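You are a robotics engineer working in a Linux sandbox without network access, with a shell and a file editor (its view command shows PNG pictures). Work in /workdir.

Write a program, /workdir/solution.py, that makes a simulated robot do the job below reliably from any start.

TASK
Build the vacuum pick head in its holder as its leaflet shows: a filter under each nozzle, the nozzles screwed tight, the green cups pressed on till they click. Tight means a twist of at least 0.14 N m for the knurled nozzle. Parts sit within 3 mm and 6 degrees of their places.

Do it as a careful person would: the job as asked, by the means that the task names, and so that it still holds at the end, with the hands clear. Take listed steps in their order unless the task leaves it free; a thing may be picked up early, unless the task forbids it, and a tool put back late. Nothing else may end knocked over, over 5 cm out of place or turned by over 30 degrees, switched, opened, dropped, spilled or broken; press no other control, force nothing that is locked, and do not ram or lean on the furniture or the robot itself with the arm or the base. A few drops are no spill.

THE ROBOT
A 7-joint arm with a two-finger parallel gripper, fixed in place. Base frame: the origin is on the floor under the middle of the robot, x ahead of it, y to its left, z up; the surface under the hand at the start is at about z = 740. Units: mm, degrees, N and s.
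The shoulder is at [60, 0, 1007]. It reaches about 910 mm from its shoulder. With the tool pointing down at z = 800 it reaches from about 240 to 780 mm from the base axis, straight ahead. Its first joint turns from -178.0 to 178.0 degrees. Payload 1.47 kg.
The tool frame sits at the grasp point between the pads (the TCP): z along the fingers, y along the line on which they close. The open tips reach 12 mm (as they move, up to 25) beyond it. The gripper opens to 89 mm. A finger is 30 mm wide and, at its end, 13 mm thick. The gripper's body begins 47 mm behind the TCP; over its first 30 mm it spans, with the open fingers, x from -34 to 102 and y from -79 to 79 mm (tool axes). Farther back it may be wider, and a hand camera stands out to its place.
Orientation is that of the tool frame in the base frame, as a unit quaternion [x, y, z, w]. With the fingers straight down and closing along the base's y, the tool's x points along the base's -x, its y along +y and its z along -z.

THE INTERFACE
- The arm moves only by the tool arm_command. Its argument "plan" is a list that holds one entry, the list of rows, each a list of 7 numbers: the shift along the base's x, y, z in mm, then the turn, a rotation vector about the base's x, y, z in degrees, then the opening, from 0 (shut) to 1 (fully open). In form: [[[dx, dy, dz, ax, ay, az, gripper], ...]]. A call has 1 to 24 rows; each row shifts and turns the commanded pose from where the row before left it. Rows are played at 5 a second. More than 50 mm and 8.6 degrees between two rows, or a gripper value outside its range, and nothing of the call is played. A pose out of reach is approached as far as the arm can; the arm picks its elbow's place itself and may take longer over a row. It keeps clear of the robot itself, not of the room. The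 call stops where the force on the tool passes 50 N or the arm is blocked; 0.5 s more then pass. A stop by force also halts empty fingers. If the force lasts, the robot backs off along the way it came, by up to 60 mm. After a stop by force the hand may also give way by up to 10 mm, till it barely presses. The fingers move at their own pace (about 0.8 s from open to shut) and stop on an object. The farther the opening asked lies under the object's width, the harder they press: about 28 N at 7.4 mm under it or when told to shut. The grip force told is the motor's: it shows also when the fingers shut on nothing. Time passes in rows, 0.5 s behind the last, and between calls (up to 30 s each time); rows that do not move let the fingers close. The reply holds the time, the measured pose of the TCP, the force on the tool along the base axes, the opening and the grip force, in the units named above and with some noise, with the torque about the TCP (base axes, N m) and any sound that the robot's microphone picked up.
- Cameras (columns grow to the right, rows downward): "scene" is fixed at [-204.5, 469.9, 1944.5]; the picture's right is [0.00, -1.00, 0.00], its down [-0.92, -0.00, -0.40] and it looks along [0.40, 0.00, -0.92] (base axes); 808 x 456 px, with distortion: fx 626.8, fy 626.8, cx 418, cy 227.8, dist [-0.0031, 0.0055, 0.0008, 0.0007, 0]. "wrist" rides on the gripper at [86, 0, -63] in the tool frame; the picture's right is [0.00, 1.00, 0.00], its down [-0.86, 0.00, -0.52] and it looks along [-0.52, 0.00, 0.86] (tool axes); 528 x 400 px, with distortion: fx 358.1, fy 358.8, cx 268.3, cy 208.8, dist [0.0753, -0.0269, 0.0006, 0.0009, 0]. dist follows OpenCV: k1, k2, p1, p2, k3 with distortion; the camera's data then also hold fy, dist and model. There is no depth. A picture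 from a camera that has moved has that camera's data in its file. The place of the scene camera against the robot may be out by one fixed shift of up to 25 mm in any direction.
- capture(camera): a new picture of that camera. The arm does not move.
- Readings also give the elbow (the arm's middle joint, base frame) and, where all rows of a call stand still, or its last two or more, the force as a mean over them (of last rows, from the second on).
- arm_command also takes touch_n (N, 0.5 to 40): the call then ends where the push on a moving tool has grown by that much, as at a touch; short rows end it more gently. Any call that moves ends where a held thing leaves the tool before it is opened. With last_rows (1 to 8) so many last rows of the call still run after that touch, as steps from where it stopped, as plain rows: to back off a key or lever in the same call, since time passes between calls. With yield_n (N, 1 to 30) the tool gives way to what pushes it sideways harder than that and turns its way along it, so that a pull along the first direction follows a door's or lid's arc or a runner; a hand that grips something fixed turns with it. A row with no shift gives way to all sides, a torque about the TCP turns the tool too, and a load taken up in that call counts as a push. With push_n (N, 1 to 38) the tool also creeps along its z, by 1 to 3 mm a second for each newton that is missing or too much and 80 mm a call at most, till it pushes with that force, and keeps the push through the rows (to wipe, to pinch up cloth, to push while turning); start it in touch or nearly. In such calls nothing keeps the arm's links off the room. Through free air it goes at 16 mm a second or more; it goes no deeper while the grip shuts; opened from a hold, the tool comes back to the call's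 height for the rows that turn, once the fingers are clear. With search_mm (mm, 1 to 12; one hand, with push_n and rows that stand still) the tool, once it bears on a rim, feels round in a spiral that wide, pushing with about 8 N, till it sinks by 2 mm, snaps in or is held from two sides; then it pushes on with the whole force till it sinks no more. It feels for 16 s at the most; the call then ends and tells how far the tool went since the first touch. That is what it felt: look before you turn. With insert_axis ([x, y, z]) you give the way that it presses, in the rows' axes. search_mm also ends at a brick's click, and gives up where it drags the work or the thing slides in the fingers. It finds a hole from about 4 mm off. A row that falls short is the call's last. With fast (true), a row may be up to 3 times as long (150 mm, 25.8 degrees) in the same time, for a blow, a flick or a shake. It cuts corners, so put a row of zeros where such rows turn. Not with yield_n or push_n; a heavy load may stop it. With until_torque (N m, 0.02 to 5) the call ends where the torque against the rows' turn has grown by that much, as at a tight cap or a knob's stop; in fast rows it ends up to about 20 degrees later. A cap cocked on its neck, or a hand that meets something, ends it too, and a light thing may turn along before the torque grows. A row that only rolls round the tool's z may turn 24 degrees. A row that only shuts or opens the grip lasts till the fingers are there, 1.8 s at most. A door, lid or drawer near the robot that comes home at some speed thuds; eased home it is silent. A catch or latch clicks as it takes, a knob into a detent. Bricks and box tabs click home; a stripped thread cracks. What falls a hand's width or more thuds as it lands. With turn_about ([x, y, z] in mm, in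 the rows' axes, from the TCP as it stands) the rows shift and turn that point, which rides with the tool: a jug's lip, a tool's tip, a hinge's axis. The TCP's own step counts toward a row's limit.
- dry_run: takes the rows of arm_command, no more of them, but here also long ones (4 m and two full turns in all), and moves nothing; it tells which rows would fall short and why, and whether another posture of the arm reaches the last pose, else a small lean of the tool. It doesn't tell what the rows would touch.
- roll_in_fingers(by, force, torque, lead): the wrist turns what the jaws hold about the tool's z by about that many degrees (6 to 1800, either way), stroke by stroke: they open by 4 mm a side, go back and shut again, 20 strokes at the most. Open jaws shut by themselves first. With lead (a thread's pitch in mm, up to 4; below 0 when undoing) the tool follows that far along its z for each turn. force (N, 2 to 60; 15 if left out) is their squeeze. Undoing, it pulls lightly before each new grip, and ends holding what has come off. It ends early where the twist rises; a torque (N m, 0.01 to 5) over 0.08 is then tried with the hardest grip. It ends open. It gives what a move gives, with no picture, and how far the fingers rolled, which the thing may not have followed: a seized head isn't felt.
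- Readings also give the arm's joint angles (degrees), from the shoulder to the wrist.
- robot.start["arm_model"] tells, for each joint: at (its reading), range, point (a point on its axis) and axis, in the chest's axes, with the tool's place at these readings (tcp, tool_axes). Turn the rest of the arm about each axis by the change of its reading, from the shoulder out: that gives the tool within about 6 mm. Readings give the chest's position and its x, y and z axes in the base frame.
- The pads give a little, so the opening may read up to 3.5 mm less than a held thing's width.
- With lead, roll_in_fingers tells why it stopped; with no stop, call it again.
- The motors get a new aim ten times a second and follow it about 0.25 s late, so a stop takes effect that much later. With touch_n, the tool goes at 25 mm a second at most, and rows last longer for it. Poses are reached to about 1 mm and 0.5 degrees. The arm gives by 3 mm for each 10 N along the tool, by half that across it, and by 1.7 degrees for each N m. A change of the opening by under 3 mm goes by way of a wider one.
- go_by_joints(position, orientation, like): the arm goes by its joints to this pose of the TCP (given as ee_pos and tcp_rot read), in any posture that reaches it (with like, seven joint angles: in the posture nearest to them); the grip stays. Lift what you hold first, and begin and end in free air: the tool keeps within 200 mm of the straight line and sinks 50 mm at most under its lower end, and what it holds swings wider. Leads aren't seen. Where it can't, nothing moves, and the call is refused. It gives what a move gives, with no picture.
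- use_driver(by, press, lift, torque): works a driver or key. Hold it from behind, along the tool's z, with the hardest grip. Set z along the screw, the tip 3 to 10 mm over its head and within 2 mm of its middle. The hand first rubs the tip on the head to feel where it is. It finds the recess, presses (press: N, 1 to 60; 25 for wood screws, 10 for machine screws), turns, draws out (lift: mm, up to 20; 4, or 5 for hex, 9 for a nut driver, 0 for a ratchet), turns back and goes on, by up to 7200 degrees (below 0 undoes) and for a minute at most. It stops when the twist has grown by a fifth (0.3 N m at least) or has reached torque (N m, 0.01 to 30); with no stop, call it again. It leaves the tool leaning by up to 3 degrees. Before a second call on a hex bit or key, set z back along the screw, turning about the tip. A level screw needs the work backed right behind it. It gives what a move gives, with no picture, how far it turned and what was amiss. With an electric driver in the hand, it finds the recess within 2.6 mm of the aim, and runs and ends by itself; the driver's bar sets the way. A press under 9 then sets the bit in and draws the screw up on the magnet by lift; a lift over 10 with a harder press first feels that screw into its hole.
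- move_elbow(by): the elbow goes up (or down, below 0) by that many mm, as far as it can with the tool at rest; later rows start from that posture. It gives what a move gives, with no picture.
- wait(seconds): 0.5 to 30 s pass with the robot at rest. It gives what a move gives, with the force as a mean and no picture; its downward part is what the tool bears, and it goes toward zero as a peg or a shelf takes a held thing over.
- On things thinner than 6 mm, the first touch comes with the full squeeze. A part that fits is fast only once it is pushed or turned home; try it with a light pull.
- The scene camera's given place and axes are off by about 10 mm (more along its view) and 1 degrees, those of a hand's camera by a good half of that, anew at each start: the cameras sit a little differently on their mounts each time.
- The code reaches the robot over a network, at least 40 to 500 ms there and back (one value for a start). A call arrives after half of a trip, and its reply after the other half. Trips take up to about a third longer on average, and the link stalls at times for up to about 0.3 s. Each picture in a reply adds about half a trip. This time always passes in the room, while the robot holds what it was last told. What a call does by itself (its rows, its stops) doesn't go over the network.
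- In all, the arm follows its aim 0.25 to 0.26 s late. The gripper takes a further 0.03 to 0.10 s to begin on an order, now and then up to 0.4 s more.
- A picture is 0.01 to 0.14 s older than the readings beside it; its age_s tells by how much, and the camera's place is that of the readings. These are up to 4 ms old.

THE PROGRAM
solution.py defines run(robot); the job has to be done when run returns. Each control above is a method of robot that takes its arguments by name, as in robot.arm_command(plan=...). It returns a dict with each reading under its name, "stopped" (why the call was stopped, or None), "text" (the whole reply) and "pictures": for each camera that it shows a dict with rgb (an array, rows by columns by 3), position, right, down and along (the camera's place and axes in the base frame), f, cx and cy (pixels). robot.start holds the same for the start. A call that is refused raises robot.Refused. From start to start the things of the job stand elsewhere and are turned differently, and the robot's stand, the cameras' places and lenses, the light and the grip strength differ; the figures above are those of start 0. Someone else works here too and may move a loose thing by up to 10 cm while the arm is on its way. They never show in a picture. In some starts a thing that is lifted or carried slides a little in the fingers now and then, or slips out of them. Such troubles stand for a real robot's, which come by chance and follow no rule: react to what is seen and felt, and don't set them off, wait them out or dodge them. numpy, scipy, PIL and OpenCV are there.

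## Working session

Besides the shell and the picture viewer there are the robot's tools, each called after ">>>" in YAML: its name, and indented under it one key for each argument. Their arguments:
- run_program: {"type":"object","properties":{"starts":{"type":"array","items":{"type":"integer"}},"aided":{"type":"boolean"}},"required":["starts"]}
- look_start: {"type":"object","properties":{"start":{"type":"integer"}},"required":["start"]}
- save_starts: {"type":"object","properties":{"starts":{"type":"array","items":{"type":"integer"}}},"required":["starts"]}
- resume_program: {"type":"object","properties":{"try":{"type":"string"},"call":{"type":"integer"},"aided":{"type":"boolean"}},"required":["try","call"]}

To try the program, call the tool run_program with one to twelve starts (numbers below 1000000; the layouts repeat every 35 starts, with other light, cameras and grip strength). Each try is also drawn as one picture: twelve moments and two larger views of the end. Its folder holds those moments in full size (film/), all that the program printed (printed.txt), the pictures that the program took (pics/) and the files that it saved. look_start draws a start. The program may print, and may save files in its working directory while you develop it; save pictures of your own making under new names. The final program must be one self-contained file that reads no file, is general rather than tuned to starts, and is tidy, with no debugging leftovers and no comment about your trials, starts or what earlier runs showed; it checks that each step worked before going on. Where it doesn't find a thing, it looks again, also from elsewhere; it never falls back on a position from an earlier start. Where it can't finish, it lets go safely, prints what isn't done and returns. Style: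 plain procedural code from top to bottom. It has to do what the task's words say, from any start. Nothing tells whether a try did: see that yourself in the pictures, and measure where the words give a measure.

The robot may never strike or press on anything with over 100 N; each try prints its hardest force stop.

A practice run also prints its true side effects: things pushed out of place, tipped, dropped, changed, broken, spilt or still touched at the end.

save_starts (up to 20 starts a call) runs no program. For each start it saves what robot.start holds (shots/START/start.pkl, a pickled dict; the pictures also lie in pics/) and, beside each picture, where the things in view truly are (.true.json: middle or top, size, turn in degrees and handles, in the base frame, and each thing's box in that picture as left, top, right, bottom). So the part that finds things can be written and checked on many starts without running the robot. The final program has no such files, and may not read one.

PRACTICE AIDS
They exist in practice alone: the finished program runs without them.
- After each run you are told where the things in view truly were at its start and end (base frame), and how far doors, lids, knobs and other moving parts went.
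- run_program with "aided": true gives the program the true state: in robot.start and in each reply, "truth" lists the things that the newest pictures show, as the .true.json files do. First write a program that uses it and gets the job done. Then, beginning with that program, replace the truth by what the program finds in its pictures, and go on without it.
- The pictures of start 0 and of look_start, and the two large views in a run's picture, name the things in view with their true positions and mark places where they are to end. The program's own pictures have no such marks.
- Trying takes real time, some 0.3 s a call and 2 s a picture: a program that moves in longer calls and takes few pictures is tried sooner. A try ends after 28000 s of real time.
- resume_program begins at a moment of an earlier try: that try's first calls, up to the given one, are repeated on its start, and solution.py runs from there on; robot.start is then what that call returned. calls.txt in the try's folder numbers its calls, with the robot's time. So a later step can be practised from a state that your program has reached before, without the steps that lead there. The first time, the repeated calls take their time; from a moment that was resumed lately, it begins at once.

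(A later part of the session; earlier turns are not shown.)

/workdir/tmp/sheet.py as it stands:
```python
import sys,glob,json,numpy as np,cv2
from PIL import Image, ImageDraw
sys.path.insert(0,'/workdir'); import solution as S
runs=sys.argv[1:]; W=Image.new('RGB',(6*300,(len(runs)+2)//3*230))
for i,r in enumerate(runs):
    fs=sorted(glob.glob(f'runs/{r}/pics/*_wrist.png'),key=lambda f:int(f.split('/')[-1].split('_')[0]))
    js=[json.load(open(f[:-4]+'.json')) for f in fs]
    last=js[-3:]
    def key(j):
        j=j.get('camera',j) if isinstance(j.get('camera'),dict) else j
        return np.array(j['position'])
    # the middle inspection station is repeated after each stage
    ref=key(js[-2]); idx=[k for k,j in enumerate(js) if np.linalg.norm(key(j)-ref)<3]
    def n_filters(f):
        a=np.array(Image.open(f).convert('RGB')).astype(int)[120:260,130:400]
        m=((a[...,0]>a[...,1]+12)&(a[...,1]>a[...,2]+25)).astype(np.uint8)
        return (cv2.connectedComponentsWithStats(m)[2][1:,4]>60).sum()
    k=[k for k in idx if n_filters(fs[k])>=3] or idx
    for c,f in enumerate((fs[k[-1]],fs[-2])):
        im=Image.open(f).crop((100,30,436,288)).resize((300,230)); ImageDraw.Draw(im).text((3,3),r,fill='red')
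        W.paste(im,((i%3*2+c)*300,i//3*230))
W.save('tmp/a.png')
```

View /workdir/tmp/a.png

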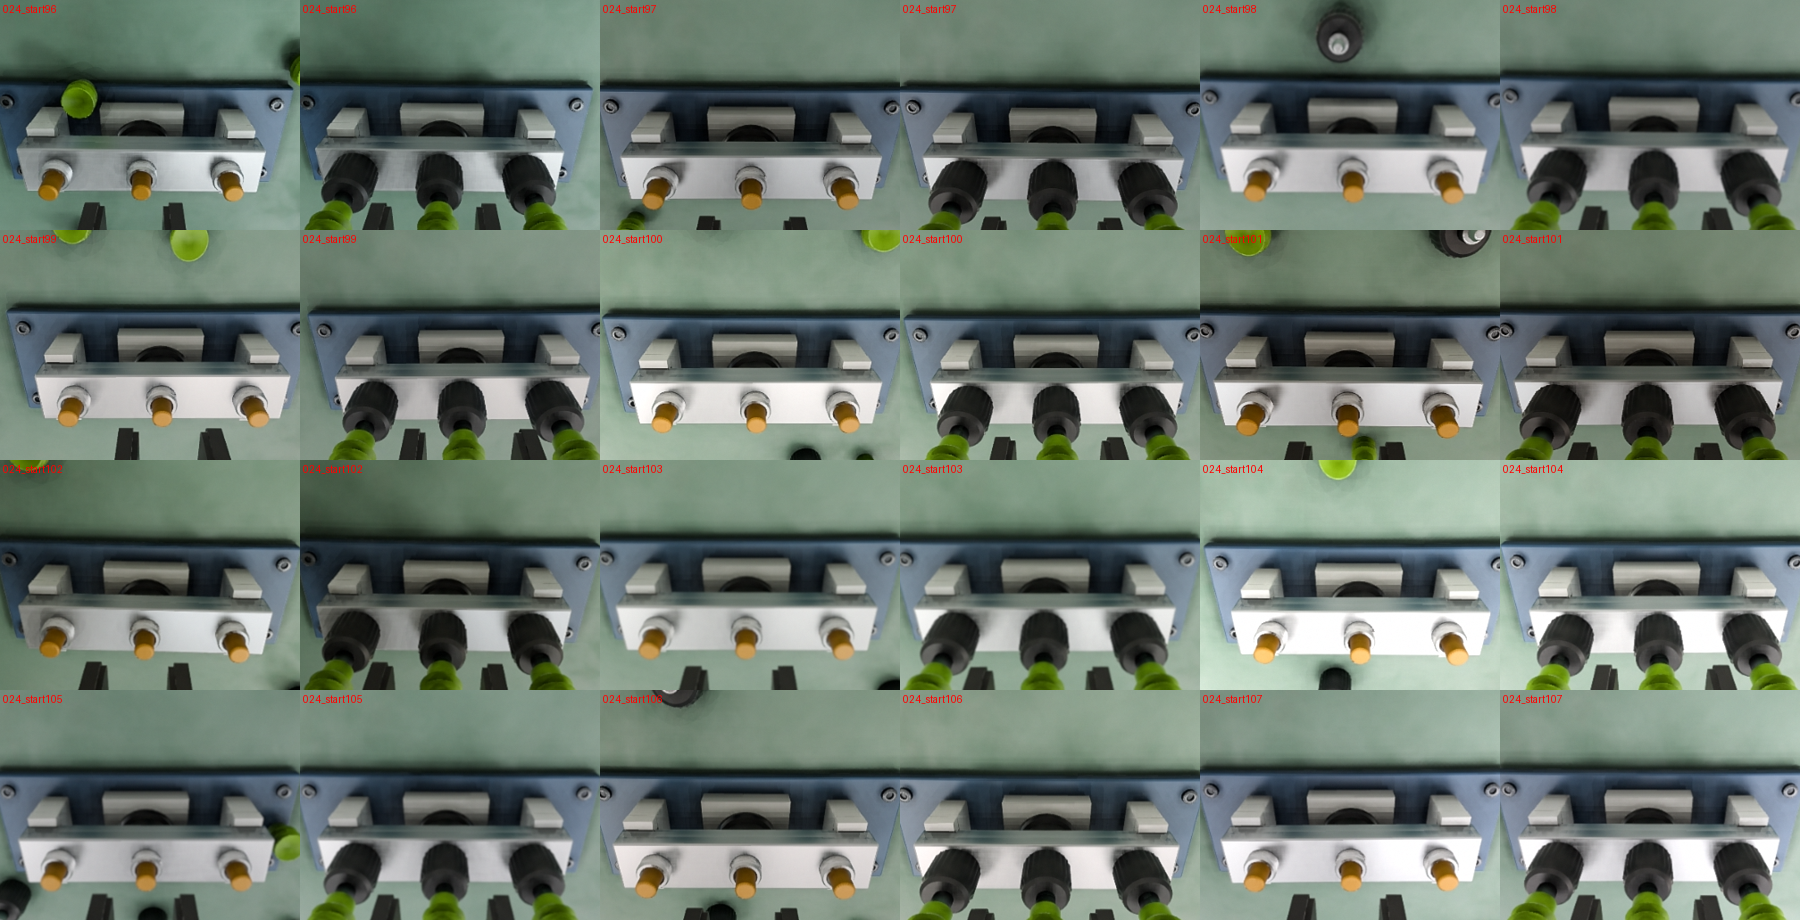

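>>> run_program:
  starts: [108,109,110,111,112,113,114,115,116,117,118,119]

```text
start 108: the program ran to its end; ended at 886 s after 335 calls; force stops 0; side effects: none; picture: runs/025_start108/film.png
truly, at the start (base frame, mm): pick head body middle [392.0, 381.0, 769.0], turned 138.0 degrees; bronze filter middle [180.0, 484.0, 752.0], turned -169.0 degrees; bronze filter middle [113.0, 644.0, 752.0], turned -124.0 degrees; bronze filter middle [373.0, 671.0, 752.0], turned -48.0 degrees; knurled nozzle middle [267.0, 445.0, 764.0], turned -22.0 degrees; suction cup middle [223.0, 533.0, 753.0], turned 92.0 degrees; knurled nozzle middle [320.0, 480.0, 764.0], turned 160.0 degrees; suction cup middle [516.0, 435.0, 753.0], turned 16.0 degrees; knurled nozzle middle [479.0, 227.0, 764.0], turned 28.0 degrees; suction cup middle [646.0, 382.0, 753.0], turned -127.0 degrees
truly, at the end (base frame, mm): pick head body middle [393.0, 534.0, 779.0], turned 135.0 degrees; knurled nozzle middle [353.0, 574.0, 823.0], turned 4.0 degrees; suction cup middle [353.0, 574.0, 851.0], turned 24.0 degrees; knurled nozzle middle [433.0, 494.0, 823.0], turned -73.0 degrees; suction cup middle [393.0, 534.0, 851.0], turned 31.0 degrees; knurled nozzle middle [393.0, 534.0, 823.0], turned 56.0 degrees; suction cup middle [433.0, 494.0, 851.0], turned -31.0 degrees; pick head leaflet middle [544.0, 726.0, 873.0], turned -45.0 degrees
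A nozzle slipped out of the fingers; looking again.
A cup could not be taken where it was seen; looking again.
The pick head is built.

start 109: the program ran to its end; ended at 722 s after 265 calls; force stops 0; side effects: none; picture: runs/025_start109/film.png
truly, at the start (base frame, mm): pick head body middle [376.0, -217.0, 769.0], turned -95.0 degrees; bronze filter middle [694.0, -146.0, 752.0], turned -139.0 degrees; bronze filter middle [475.0, -314.0, 752.0], turned -170.0 degrees; bronze filter middle [605.0, -230.0, 752.0], turned -1.0 degrees; knurled nozzle middle [464.0, -81.0, 764.0], turned -136.0 degrees; suction cup middle [571.0, -292.0, 753.0], turned -7.0 degrees; knurled nozzle middle [419.0, -467.0, 764.0], turned -31.0 degrees; suction cup middle [543.0, -329.0, 753.0], turned 45.0 degrees; knurled nozzle middle [278.0, -295.0, 764.0], turned -73.0 degrees; suction cup middle [286.0, -143.0, 753.0], turned 144.0 degrees
truly, at the end (base frame, mm): pick head body middle [463.0, -251.0, 779.0], turned 45.0 degrees; knurled nozzle middle [424.0, -291.0, 823.0], turned -120.0 degrees; suction cup middle [424.0, -291.0, 851.0], turned 8.0 degrees; knurled nozzle middle [463.0, -251.0, 823.0], turned 25.0 degrees; suction cup middle [503.0, -212.0, 851.0], turned 20.0 degrees; knurled nozzle middle [503.0, -212.0, 823.0], turned -17.0 degrees; suction cup middle [463.0, -251.0, 851.0], turned 139.0 degrees; pick head leaflet middle [645.0, -440.0, 873.0], turned -134.0 degrees
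The pick head is built.

start 110: the program ran to its end; ended at 886 s after 317 calls; force stops 0; side effects: none; picture: runs/025_start110/film.png
truly, at the start (base frame, mm): pick head body middle [273.0, 449.0, 769.0], turned -168.0 degrees; bronze filter middle [409.0, 301.0, 752.0], turned -151.0 degrees; bronze filter middle [492.0, 475.0, 752.0], turned 79.0 degrees; bronze filter middle [141.0, 604.0, 752.0], turned 148.0 degrees; knurled nozzle middle [459.0, 583.0, 764.0], turned 22.0 degrees; suction cup middle [542.0, 485.0, 753.0], turned -84.0 degrees; knurled nozzle middle [620.0, 423.0, 764.0], turned -67.0 degrees; suction cup middle [473.0, 320.0, 753.0], turned 175.0 degrees; knurled nozzle middle [689.0, 398.0, 764.0], turned -3.0 degrees; suction cup middle [536.0, 403.0, 753.0], turned -164.0 degrees; pick head leaflet middle [575.0, 665.0, 873.0], turned -45.0 degrees
truly, at the end (base frame, mm): pick head body middle [392.0, 464.0, 779.0], turned -45.0 degrees; knurled nozzle middle [353.0, 503.0, 823.0], turned 27.0 degrees; suction cup middle [392.0, 464.0, 851.0], turned -110.0 degrees; knurled nozzle middle [392.0, 464.0, 823.0], turned -18.0 degrees; suction cup middle [432.0, 424.0, 851.0], turned -58.0 degrees; knurled nozzle middle [432.0, 424.0, 823.0], turned 65.0 degrees; suction cup middle [353.0, 503.0, 851.0], turned -105.0 degrees; pick head leaflet middle [575.0, 665.0, 873.0], turned -45.0 degrees
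A cup could not be taken where it was seen; looking again.
The pick head is built.

start 111: the program ran to its end; ended at 762 s after 267 calls; force stops 0; side effects: none; picture: runs/025_start111/film.png
truly, at the start (base frame, mm): pick head body middle [251.0, 439.0, 769.0], turned -54.0 degrees; bronze filter middle [117.0, 624.0, 752.0], turned 74.0 degrees; bronze filter middle [137.0, 483.0, 752.0], turned 39.0 degrees; bronze filter middle [520.0, 474.0, 752.0], turned 134.0 degrees; knurled nozzle middle [358.0, 360.0, 764.0], turned -126.0 degrees; suction cup middle [492.0, 391.0, 753.0], turned -60.0 degrees; knurled nozzle middle [411.0, 340.0, 764.0], turned 40.0 degrees; suction cup middle [561.0, 281.0, 753.0], turned -155.0 degrees; knurled nozzle middle [383.0, 254.0, 764.0], turned -135.0 degrees; suction cup middle [619.0, 416.0, 753.0], turned -3.0 degrees
truly, at the end (base frame, mm): pick head body middle [357.0, 499.0, 779.0], turned -45.0 degrees; knurled nozzle middle [318.0, 538.0, 823.0], turned -51.0 degrees; suction cup middle [318.0, 538.0, 851.0], turned -15.0 degrees; knurled nozzle middle [397.0, 459.0, 823.0], turned 96.0 degrees; suction cup middle [357.0, 499.0, 851.0], turned -131.0 degrees; knurled nozzle middle [357.0, 499.0, 823.0], turned -119.0 degrees; suction cup middle [397.0, 459.0, 851.0], turned 62.0 degrees; pick head leaflet middle [558.0, 661.0, 873.0], turned -45.0 degrees
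The pick head is built.

start 112: the program ran to its end; ended at 856 s after 313 calls; force stops 0; side effects: none; picture: runs/025_start112/film.png
truly, at the start (base frame, mm): pick head body middle [490.0, 463.0, 769.0], turned 141.0 degrees; bronze filter middle [332.0, 274.0, 752.0], turned -49.0 degrees; bronze filter middle [208.0, 387.0, 752.0], turned 86.0 degrees; bronze filter middle [258.0, 327.0, 752.0], turned -89.0 degrees; knurled nozzle middle [481.0, 150.0, 764.0], turned 147.0 degrees; suction cup middle [614.0, 338.0, 753.0], turned 95.0 degrees; knurled nozzle middle [358.0, 304.0, 764.0], turned 53.0 degrees; suction cup middle [562.0, 187.0, 753.0], turned 52.0 degrees; knurled nozzle middle [691.0, 245.0, 764.0], turned 41.0 degrees; suction cup middle [565.0, 69.0, 753.0], turned -78.0 degrees
truly, at the end (base frame, mm): pick head body middle [464.0, 321.0, 779.0], turned 135.0 degrees; knurled nozzle middle [424.0, 361.0, 823.0], turned 122.0 degrees; suction cup middle [503.0, 282.0, 851.0], turned 80.0 degrees; knurled nozzle middle [464.0, 321.0, 823.0], turned 17.0 degrees; suction cup middle [424.0, 361.0, 851.0], turned 118.0 degrees; knurled nozzle middle [503.0, 282.0, 823.0], turned 18.0 degrees; suction cup middle [464.0, 321.0, 851.0], turned -84.0 degrees; pick head leaflet middle [657.0, 515.0, 873.0], turned -45.0 degrees
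A nozzle could not be taken where it was seen; looking again.
The pick head is built.

start 113: the program ran to its end; ended at 747 s after 285 calls; force stops 0; side effects: none; picture: runs/025_start113/film.png
truly, at the start (base frame, mm): pick head body middle [347.0, 391.0, 769.0], turned 28.0 degrees; bronze filter middle [395.0, 720.0, 752.0], turned -56.0 degrees; bronze filter middle [187.0, 670.0, 752.0], turned 74.0 degrees; bronze filter middle [243.0, 432.0, 752.0], turned 131.0 degrees; knurled nozzle middle [178.0, 586.0, 764.0], turned -84.0 degrees; suction cup middle [291.0, 525.0, 753.0], turned -20.0 degrees; knurled nozzle middle [438.0, 298.0, 764.0], turned -20.0 degrees; suction cup middle [667.0, 413.0, 753.0], turned 142.0 degrees; knurled nozzle middle [532.0, 434.0, 764.0], turned 6.0 degrees; suction cup middle [490.0, 399.0, 753.0], turned 136.0 degrees
truly, at the end (base frame, mm): pick head body middle [393.0, 534.0, 779.0], turned 135.0 degrees; knurled nozzle middle [393.0, 534.0, 823.0], turned -102.0 degrees; suction cup middle [353.0, 574.0, 851.0], turned -5.0 degrees; knurled nozzle middle [353.0, 574.0, 823.0], turned 34.0 degrees; suction cup middle [432.0, 495.0, 851.0], turned -173.0 degrees; knurled nozzle middle [432.0, 495.0, 823.0], turned 62.0 degrees; suction cup middle [393.0, 534.0, 851.0], turned 152.0 degrees; pick head leaflet middle [560.0, 742.0, 873.0], turned -43.0 degrees
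The pick head is built.

start 114: the program ran to its end; ended at 731 s after 273 calls; force stops 0; side effects: none; picture: runs/025_start114/film.png
truly, at the start (base frame, mm): pick head body middle [294.0, 454.0, 769.0], turned -49.0 degrees; bronze filter middle [206.0, 523.0, 752.0], turned 170.0 degrees; bronze filter middle [234.0, 796.0, 752.0], turned 67.0 degrees; bronze filter middle [555.0, 517.0, 752.0], turned -123.0 degrees; knurled nozzle middle [384.0, 372.0, 764.0], turned 49.0 degrees; suction cup middle [452.0, 327.0, 753.0], turned 14.0 degrees; knurled nozzle middle [403.0, 295.0, 764.0], turned -88.0 degrees; suction cup middle [524.0, 258.0, 753.0], turned -76.0 degrees; knurled nozzle middle [567.0, 467.0, 764.0], turned -149.0 degrees; suction cup middle [498.0, 560.0, 753.0], turned 156.0 degrees
truly, at the end (base frame, mm): pick head body middle [393.0, 534.0, 779.0], turned -45.0 degrees; knurled nozzle middle [433.0, 494.0, 823.0], turned 95.0 degrees; suction cup middle [353.0, 573.0, 851.0], turned 57.0 degrees; knurled nozzle middle [393.0, 534.0, 823.0], turned -72.0 degrees; suction cup middle [393.0, 534.0, 851.0], turned -48.0 degrees; knurled nozzle middle [353.0, 573.0, 823.0], turned -94.0 degrees; suction cup middle [433.0, 494.0, 851.0], turned -120.0 degrees; pick head leaflet middle [537.0, 756.0, 873.0], turned -46.0 degrees
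The pick head is built.

start 115: the program ran to its end; ended at 807 s after 258 calls; force stops 0; side effects: none; picture: runs/025_start115/film.png
truly, at the start (base frame, mm): pick head body middle [544.0, 21.0, 769.0], turned 126.0 degrees; bronze filter middle [395.0, 247.0, 752.0], turned -168.0 degrees; bronze filter middle [594.0, 301.0, 752.0], turned -46.0 degrees; bronze filter middle [590.0, 403.0, 752.0], turned 100.0 degrees; knurled nozzle middle [648.0, 245.0, 764.0], turned 49.0 degrees; suction cup middle [673.0, 195.0, 753.0], turned 31.0 degrees; knurled nozzle middle [337.0, 219.0, 764.0], turned -51.0 degrees; suction cup middle [455.0, 125.0, 753.0], turned 66.0 degrees; knurled nozzle middle [618.0, 334.0, 764.0], turned -43.0 degrees; suction cup middle [670.0, 150.0, 753.0], turned -17.0 degrees; pick head leaflet middle [727.0, 444.0, 873.0], turned -45.0 degrees
truly, at the end (base frame, mm): pick head body middle [534.0, 251.0, 779.0], turned 135.0 degrees; knurled nozzle middle [574.0, 211.0, 823.0], turned -27.0 degrees; suction cup middle [495.0, 290.0, 851.0], turned 84.0 degrees; knurled nozzle middle [534.0, 251.0, 823.0], turned -67.0 degrees; suction cup middle [534.0, 251.0, 851.0], turned 71.0 degrees; knurled nozzle middle [495.0, 290.0, 823.0], turned -73.0 degrees; suction cup middle [574.0, 211.0, 851.0], turned -179.0 degrees; pick head leaflet middle [727.0, 444.0, 873.0], turned -45.0 degrees
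The pick head is built.

start 116: the program ran to its end; ended at 865 s after 282 calls; force stops 0; side effects: none; picture: runs/025_start116/film.png
truly, at the start (base frame, mm): pick head body middle [411.0, 363.0, 769.0], turned -80.0 degrees; bronze filter middle [518.0, 550.0, 752.0], turned 41.0 degrees; bronze filter middle [288.0, 512.0, 752.0], turned -106.0 degrees; bronze filter middle [105.0, 617.0, 752.0], turned 127.0 degrees; knurled nozzle middle [220.0, 512.0, 764.0], turned 65.0 degrees; suction cup middle [413.0, 495.0, 763.0], turned -169.0 degrees; knurled nozzle middle [291.0, 436.0, 764.0], turned 17.0 degrees; suction cup middle [258.0, 471.0, 753.0], turned -129.0 degrees; knurled nozzle middle [639.0, 552.0, 764.0], turned -74.0 degrees; suction cup middle [386.0, 665.0, 753.0], turned 99.0 degrees
truly, at the end (base frame, mm): pick head body middle [357.0, 569.0, 779.0], turned -45.0 degrees; knurled nozzle middle [318.0, 608.0, 823.0], turned 71.0 degrees; suction cup middle [397.0, 530.0, 851.0], turned -14.0 degrees; knurled nozzle middle [357.0, 569.0, 823.0], turned -16.0 degrees; suction cup middle [357.0, 569.0, 851.0], turned -133.0 degrees; knurled nozzle middle [397.0, 530.0, 823.0], turned -16.0 degrees; suction cup middle [318.0, 608.0, 851.0], turned 93.0 degrees; pick head leaflet middle [471.0, 791.0, 873.0], turned -46.0 degrees
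The pick head is built.

start 117: the program ran to its end; ended at 839 s after 270 calls; force stops 0; side effects: none; picture: runs/025_start117/film.png
truly, at the start (base frame, mm): pick head body middle [461.0, 257.0, 769.0], turned -112.0 degrees; bronze filter middle [691.0, 315.0, 752.0], turned -19.0 degrees; bronze filter middle [701.0, 86.0, 752.0], turned -47.0 degrees; bronze filter middle [310.0, 361.0, 752.0], turned -162.0 degrees; knurled nozzle middle [740.0, -6.0, 764.0], turned 35.0 degrees; suction cup middle [540.0, 127.0, 753.0], turned -125.0 degrees; knurled nozzle middle [642.0, 16.0, 764.0], turned 153.0 degrees; suction cup middle [694.0, 187.0, 763.0], turned 141.0 degrees; knurled nozzle middle [570.0, 470.0, 764.0], turned 34.0 degrees; suction cup middle [768.0, 192.0, 753.0], turned -65.0 degrees; yellow hose plug middle [218.0, 470.0, 747.0], turned 45.0 degrees; blue hose plug middle [246.0, 498.0, 747.0], turned 45.0 degrees
truly, at the end (base frame, mm): pick head body middle [604.0, 251.0, 779.0], turned 135.0 degrees; knurled nozzle middle [604.0, 251.0, 823.0], turned 121.0 degrees; suction cup middle [604.0, 251.0, 851.0], turned -109.0 degrees; knurled nozzle middle [644.0, 212.0, 823.0], turned 152.0 degrees; suction cup middle [644.0, 212.0, 851.0], turned -163.0 degrees; knurled nozzle middle [564.0, 291.0, 823.0], turned -26.0 degrees; suction cup middle [564.0, 291.0, 851.0], turned -59.0 degrees; pick head leaflet middle [843.0, 395.0, 873.0], turned -45.0 degrees
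The pick head is built.

start 118: the program ran to its end; ended at 737 s after 270 calls; force stops 0; side effects: none; picture: runs/025_start118/film.png
truly, at the start (base frame, mm): pick head body middle [337.0, 365.0, 769.0], turned 42.0 degrees; bronze filter middle [492.0, 516.0, 752.0], turned 1.0 degrees; bronze filter middle [477.0, 586.0, 752.0], turned 112.0 degrees; bronze filter middle [354.0, 605.0, 752.0], turned -43.0 degrees; knurled nozzle middle [249.0, 460.0, 764.0], turned 29.0 degrees; suction cup middle [529.0, 371.0, 753.0], turned -10.0 degrees; knurled nozzle middle [518.0, 174.0, 764.0], turned -131.0 degrees; suction cup middle [422.0, 258.0, 753.0], turned 87.0 degrees; knurled nozzle middle [409.0, 566.0, 764.0], turned 113.0 degrees; suction cup middle [452.0, 216.0, 753.0], turned 34.0 degrees
truly, at the end (base frame, mm): pick head body middle [393.0, 463.0, 779.0], turned 135.0 degrees; knurled nozzle middle [433.0, 423.0, 823.0], turned 73.0 degrees; suction cup middle [433.0, 423.0, 851.0], turned -47.0 degrees; knurled nozzle middle [353.0, 502.0, 823.0], turned -57.0 degrees; suction cup middle [393.0, 463.0, 851.0], turned 62.0 degrees; knurled nozzle middle [393.0, 463.0, 823.0], turned 113.0 degrees; suction cup middle [353.0, 502.0, 851.0], turned 90.0 degrees; pick head leaflet middle [586.0, 657.0, 873.0], turned -45.0 degrees
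The pick head is built.

start 119: the program ran to its end; ended at 1299 s after 497 calls; force stops 0; side effects: none; picture: runs/025_start119/film.png
truly, at the start (base frame, mm): pick head body middle [191.0, 463.0, 769.0], turned 105.0 degrees; bronze filter middle [57.0, 458.0, 752.0], turned 104.0 degrees; bronze filter middle [307.0, 387.0, 752.0], turned -162.0 degrees; bronze filter middle [40.0, 661.0, 752.0], turned 106.0 degrees; knurled nozzle middle [343.0, 502.0, 764.0], turned 3.0 degrees; suction cup middle [101.0, 476.0, 753.0], turned 27.0 degrees; knurled nozzle middle [343.0, 632.0, 764.0], turned 15.0 degrees; suction cup middle [279.0, 680.0, 753.0], turned -134.0 degrees; knurled nozzle middle [166.0, 654.0, 764.0], turned -75.0 degrees; suction cup middle [351.0, 410.0, 753.0], turned -141.0 degrees
truly, at the end (base frame, mm): pick head body middle [201.0, 555.0, 779.0], turned 0.0 degrees; knurled nozzle middle [145.0, 555.0, 823.0], turned 33.0 degrees; suction cup middle [145.0, 555.0, 851.0], turned -12.0 degrees; knurled nozzle middle [201.0, 555.0, 823.0], turned 23.0 degrees; suction cup middle [257.0, 555.0, 851.0], turned -98.0 degrees; knurled nozzle middle [257.0, 555.0, 823.0], turned 74.0 degrees; suction cup middle [201.0, 555.0, 851.0], turned -121.0 degrees; pick head leaflet middle [200.0, 829.0, 873.0], turned 0.0 degrees
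A nozzle slipped out of the fingers; looking again.
A nozzle could not be taken where it was seen; looking again.
A nozzle could not be taken where it was seen; looking again.
A cup could not be taken where it was seen; looking again.
The pick head is built.
```

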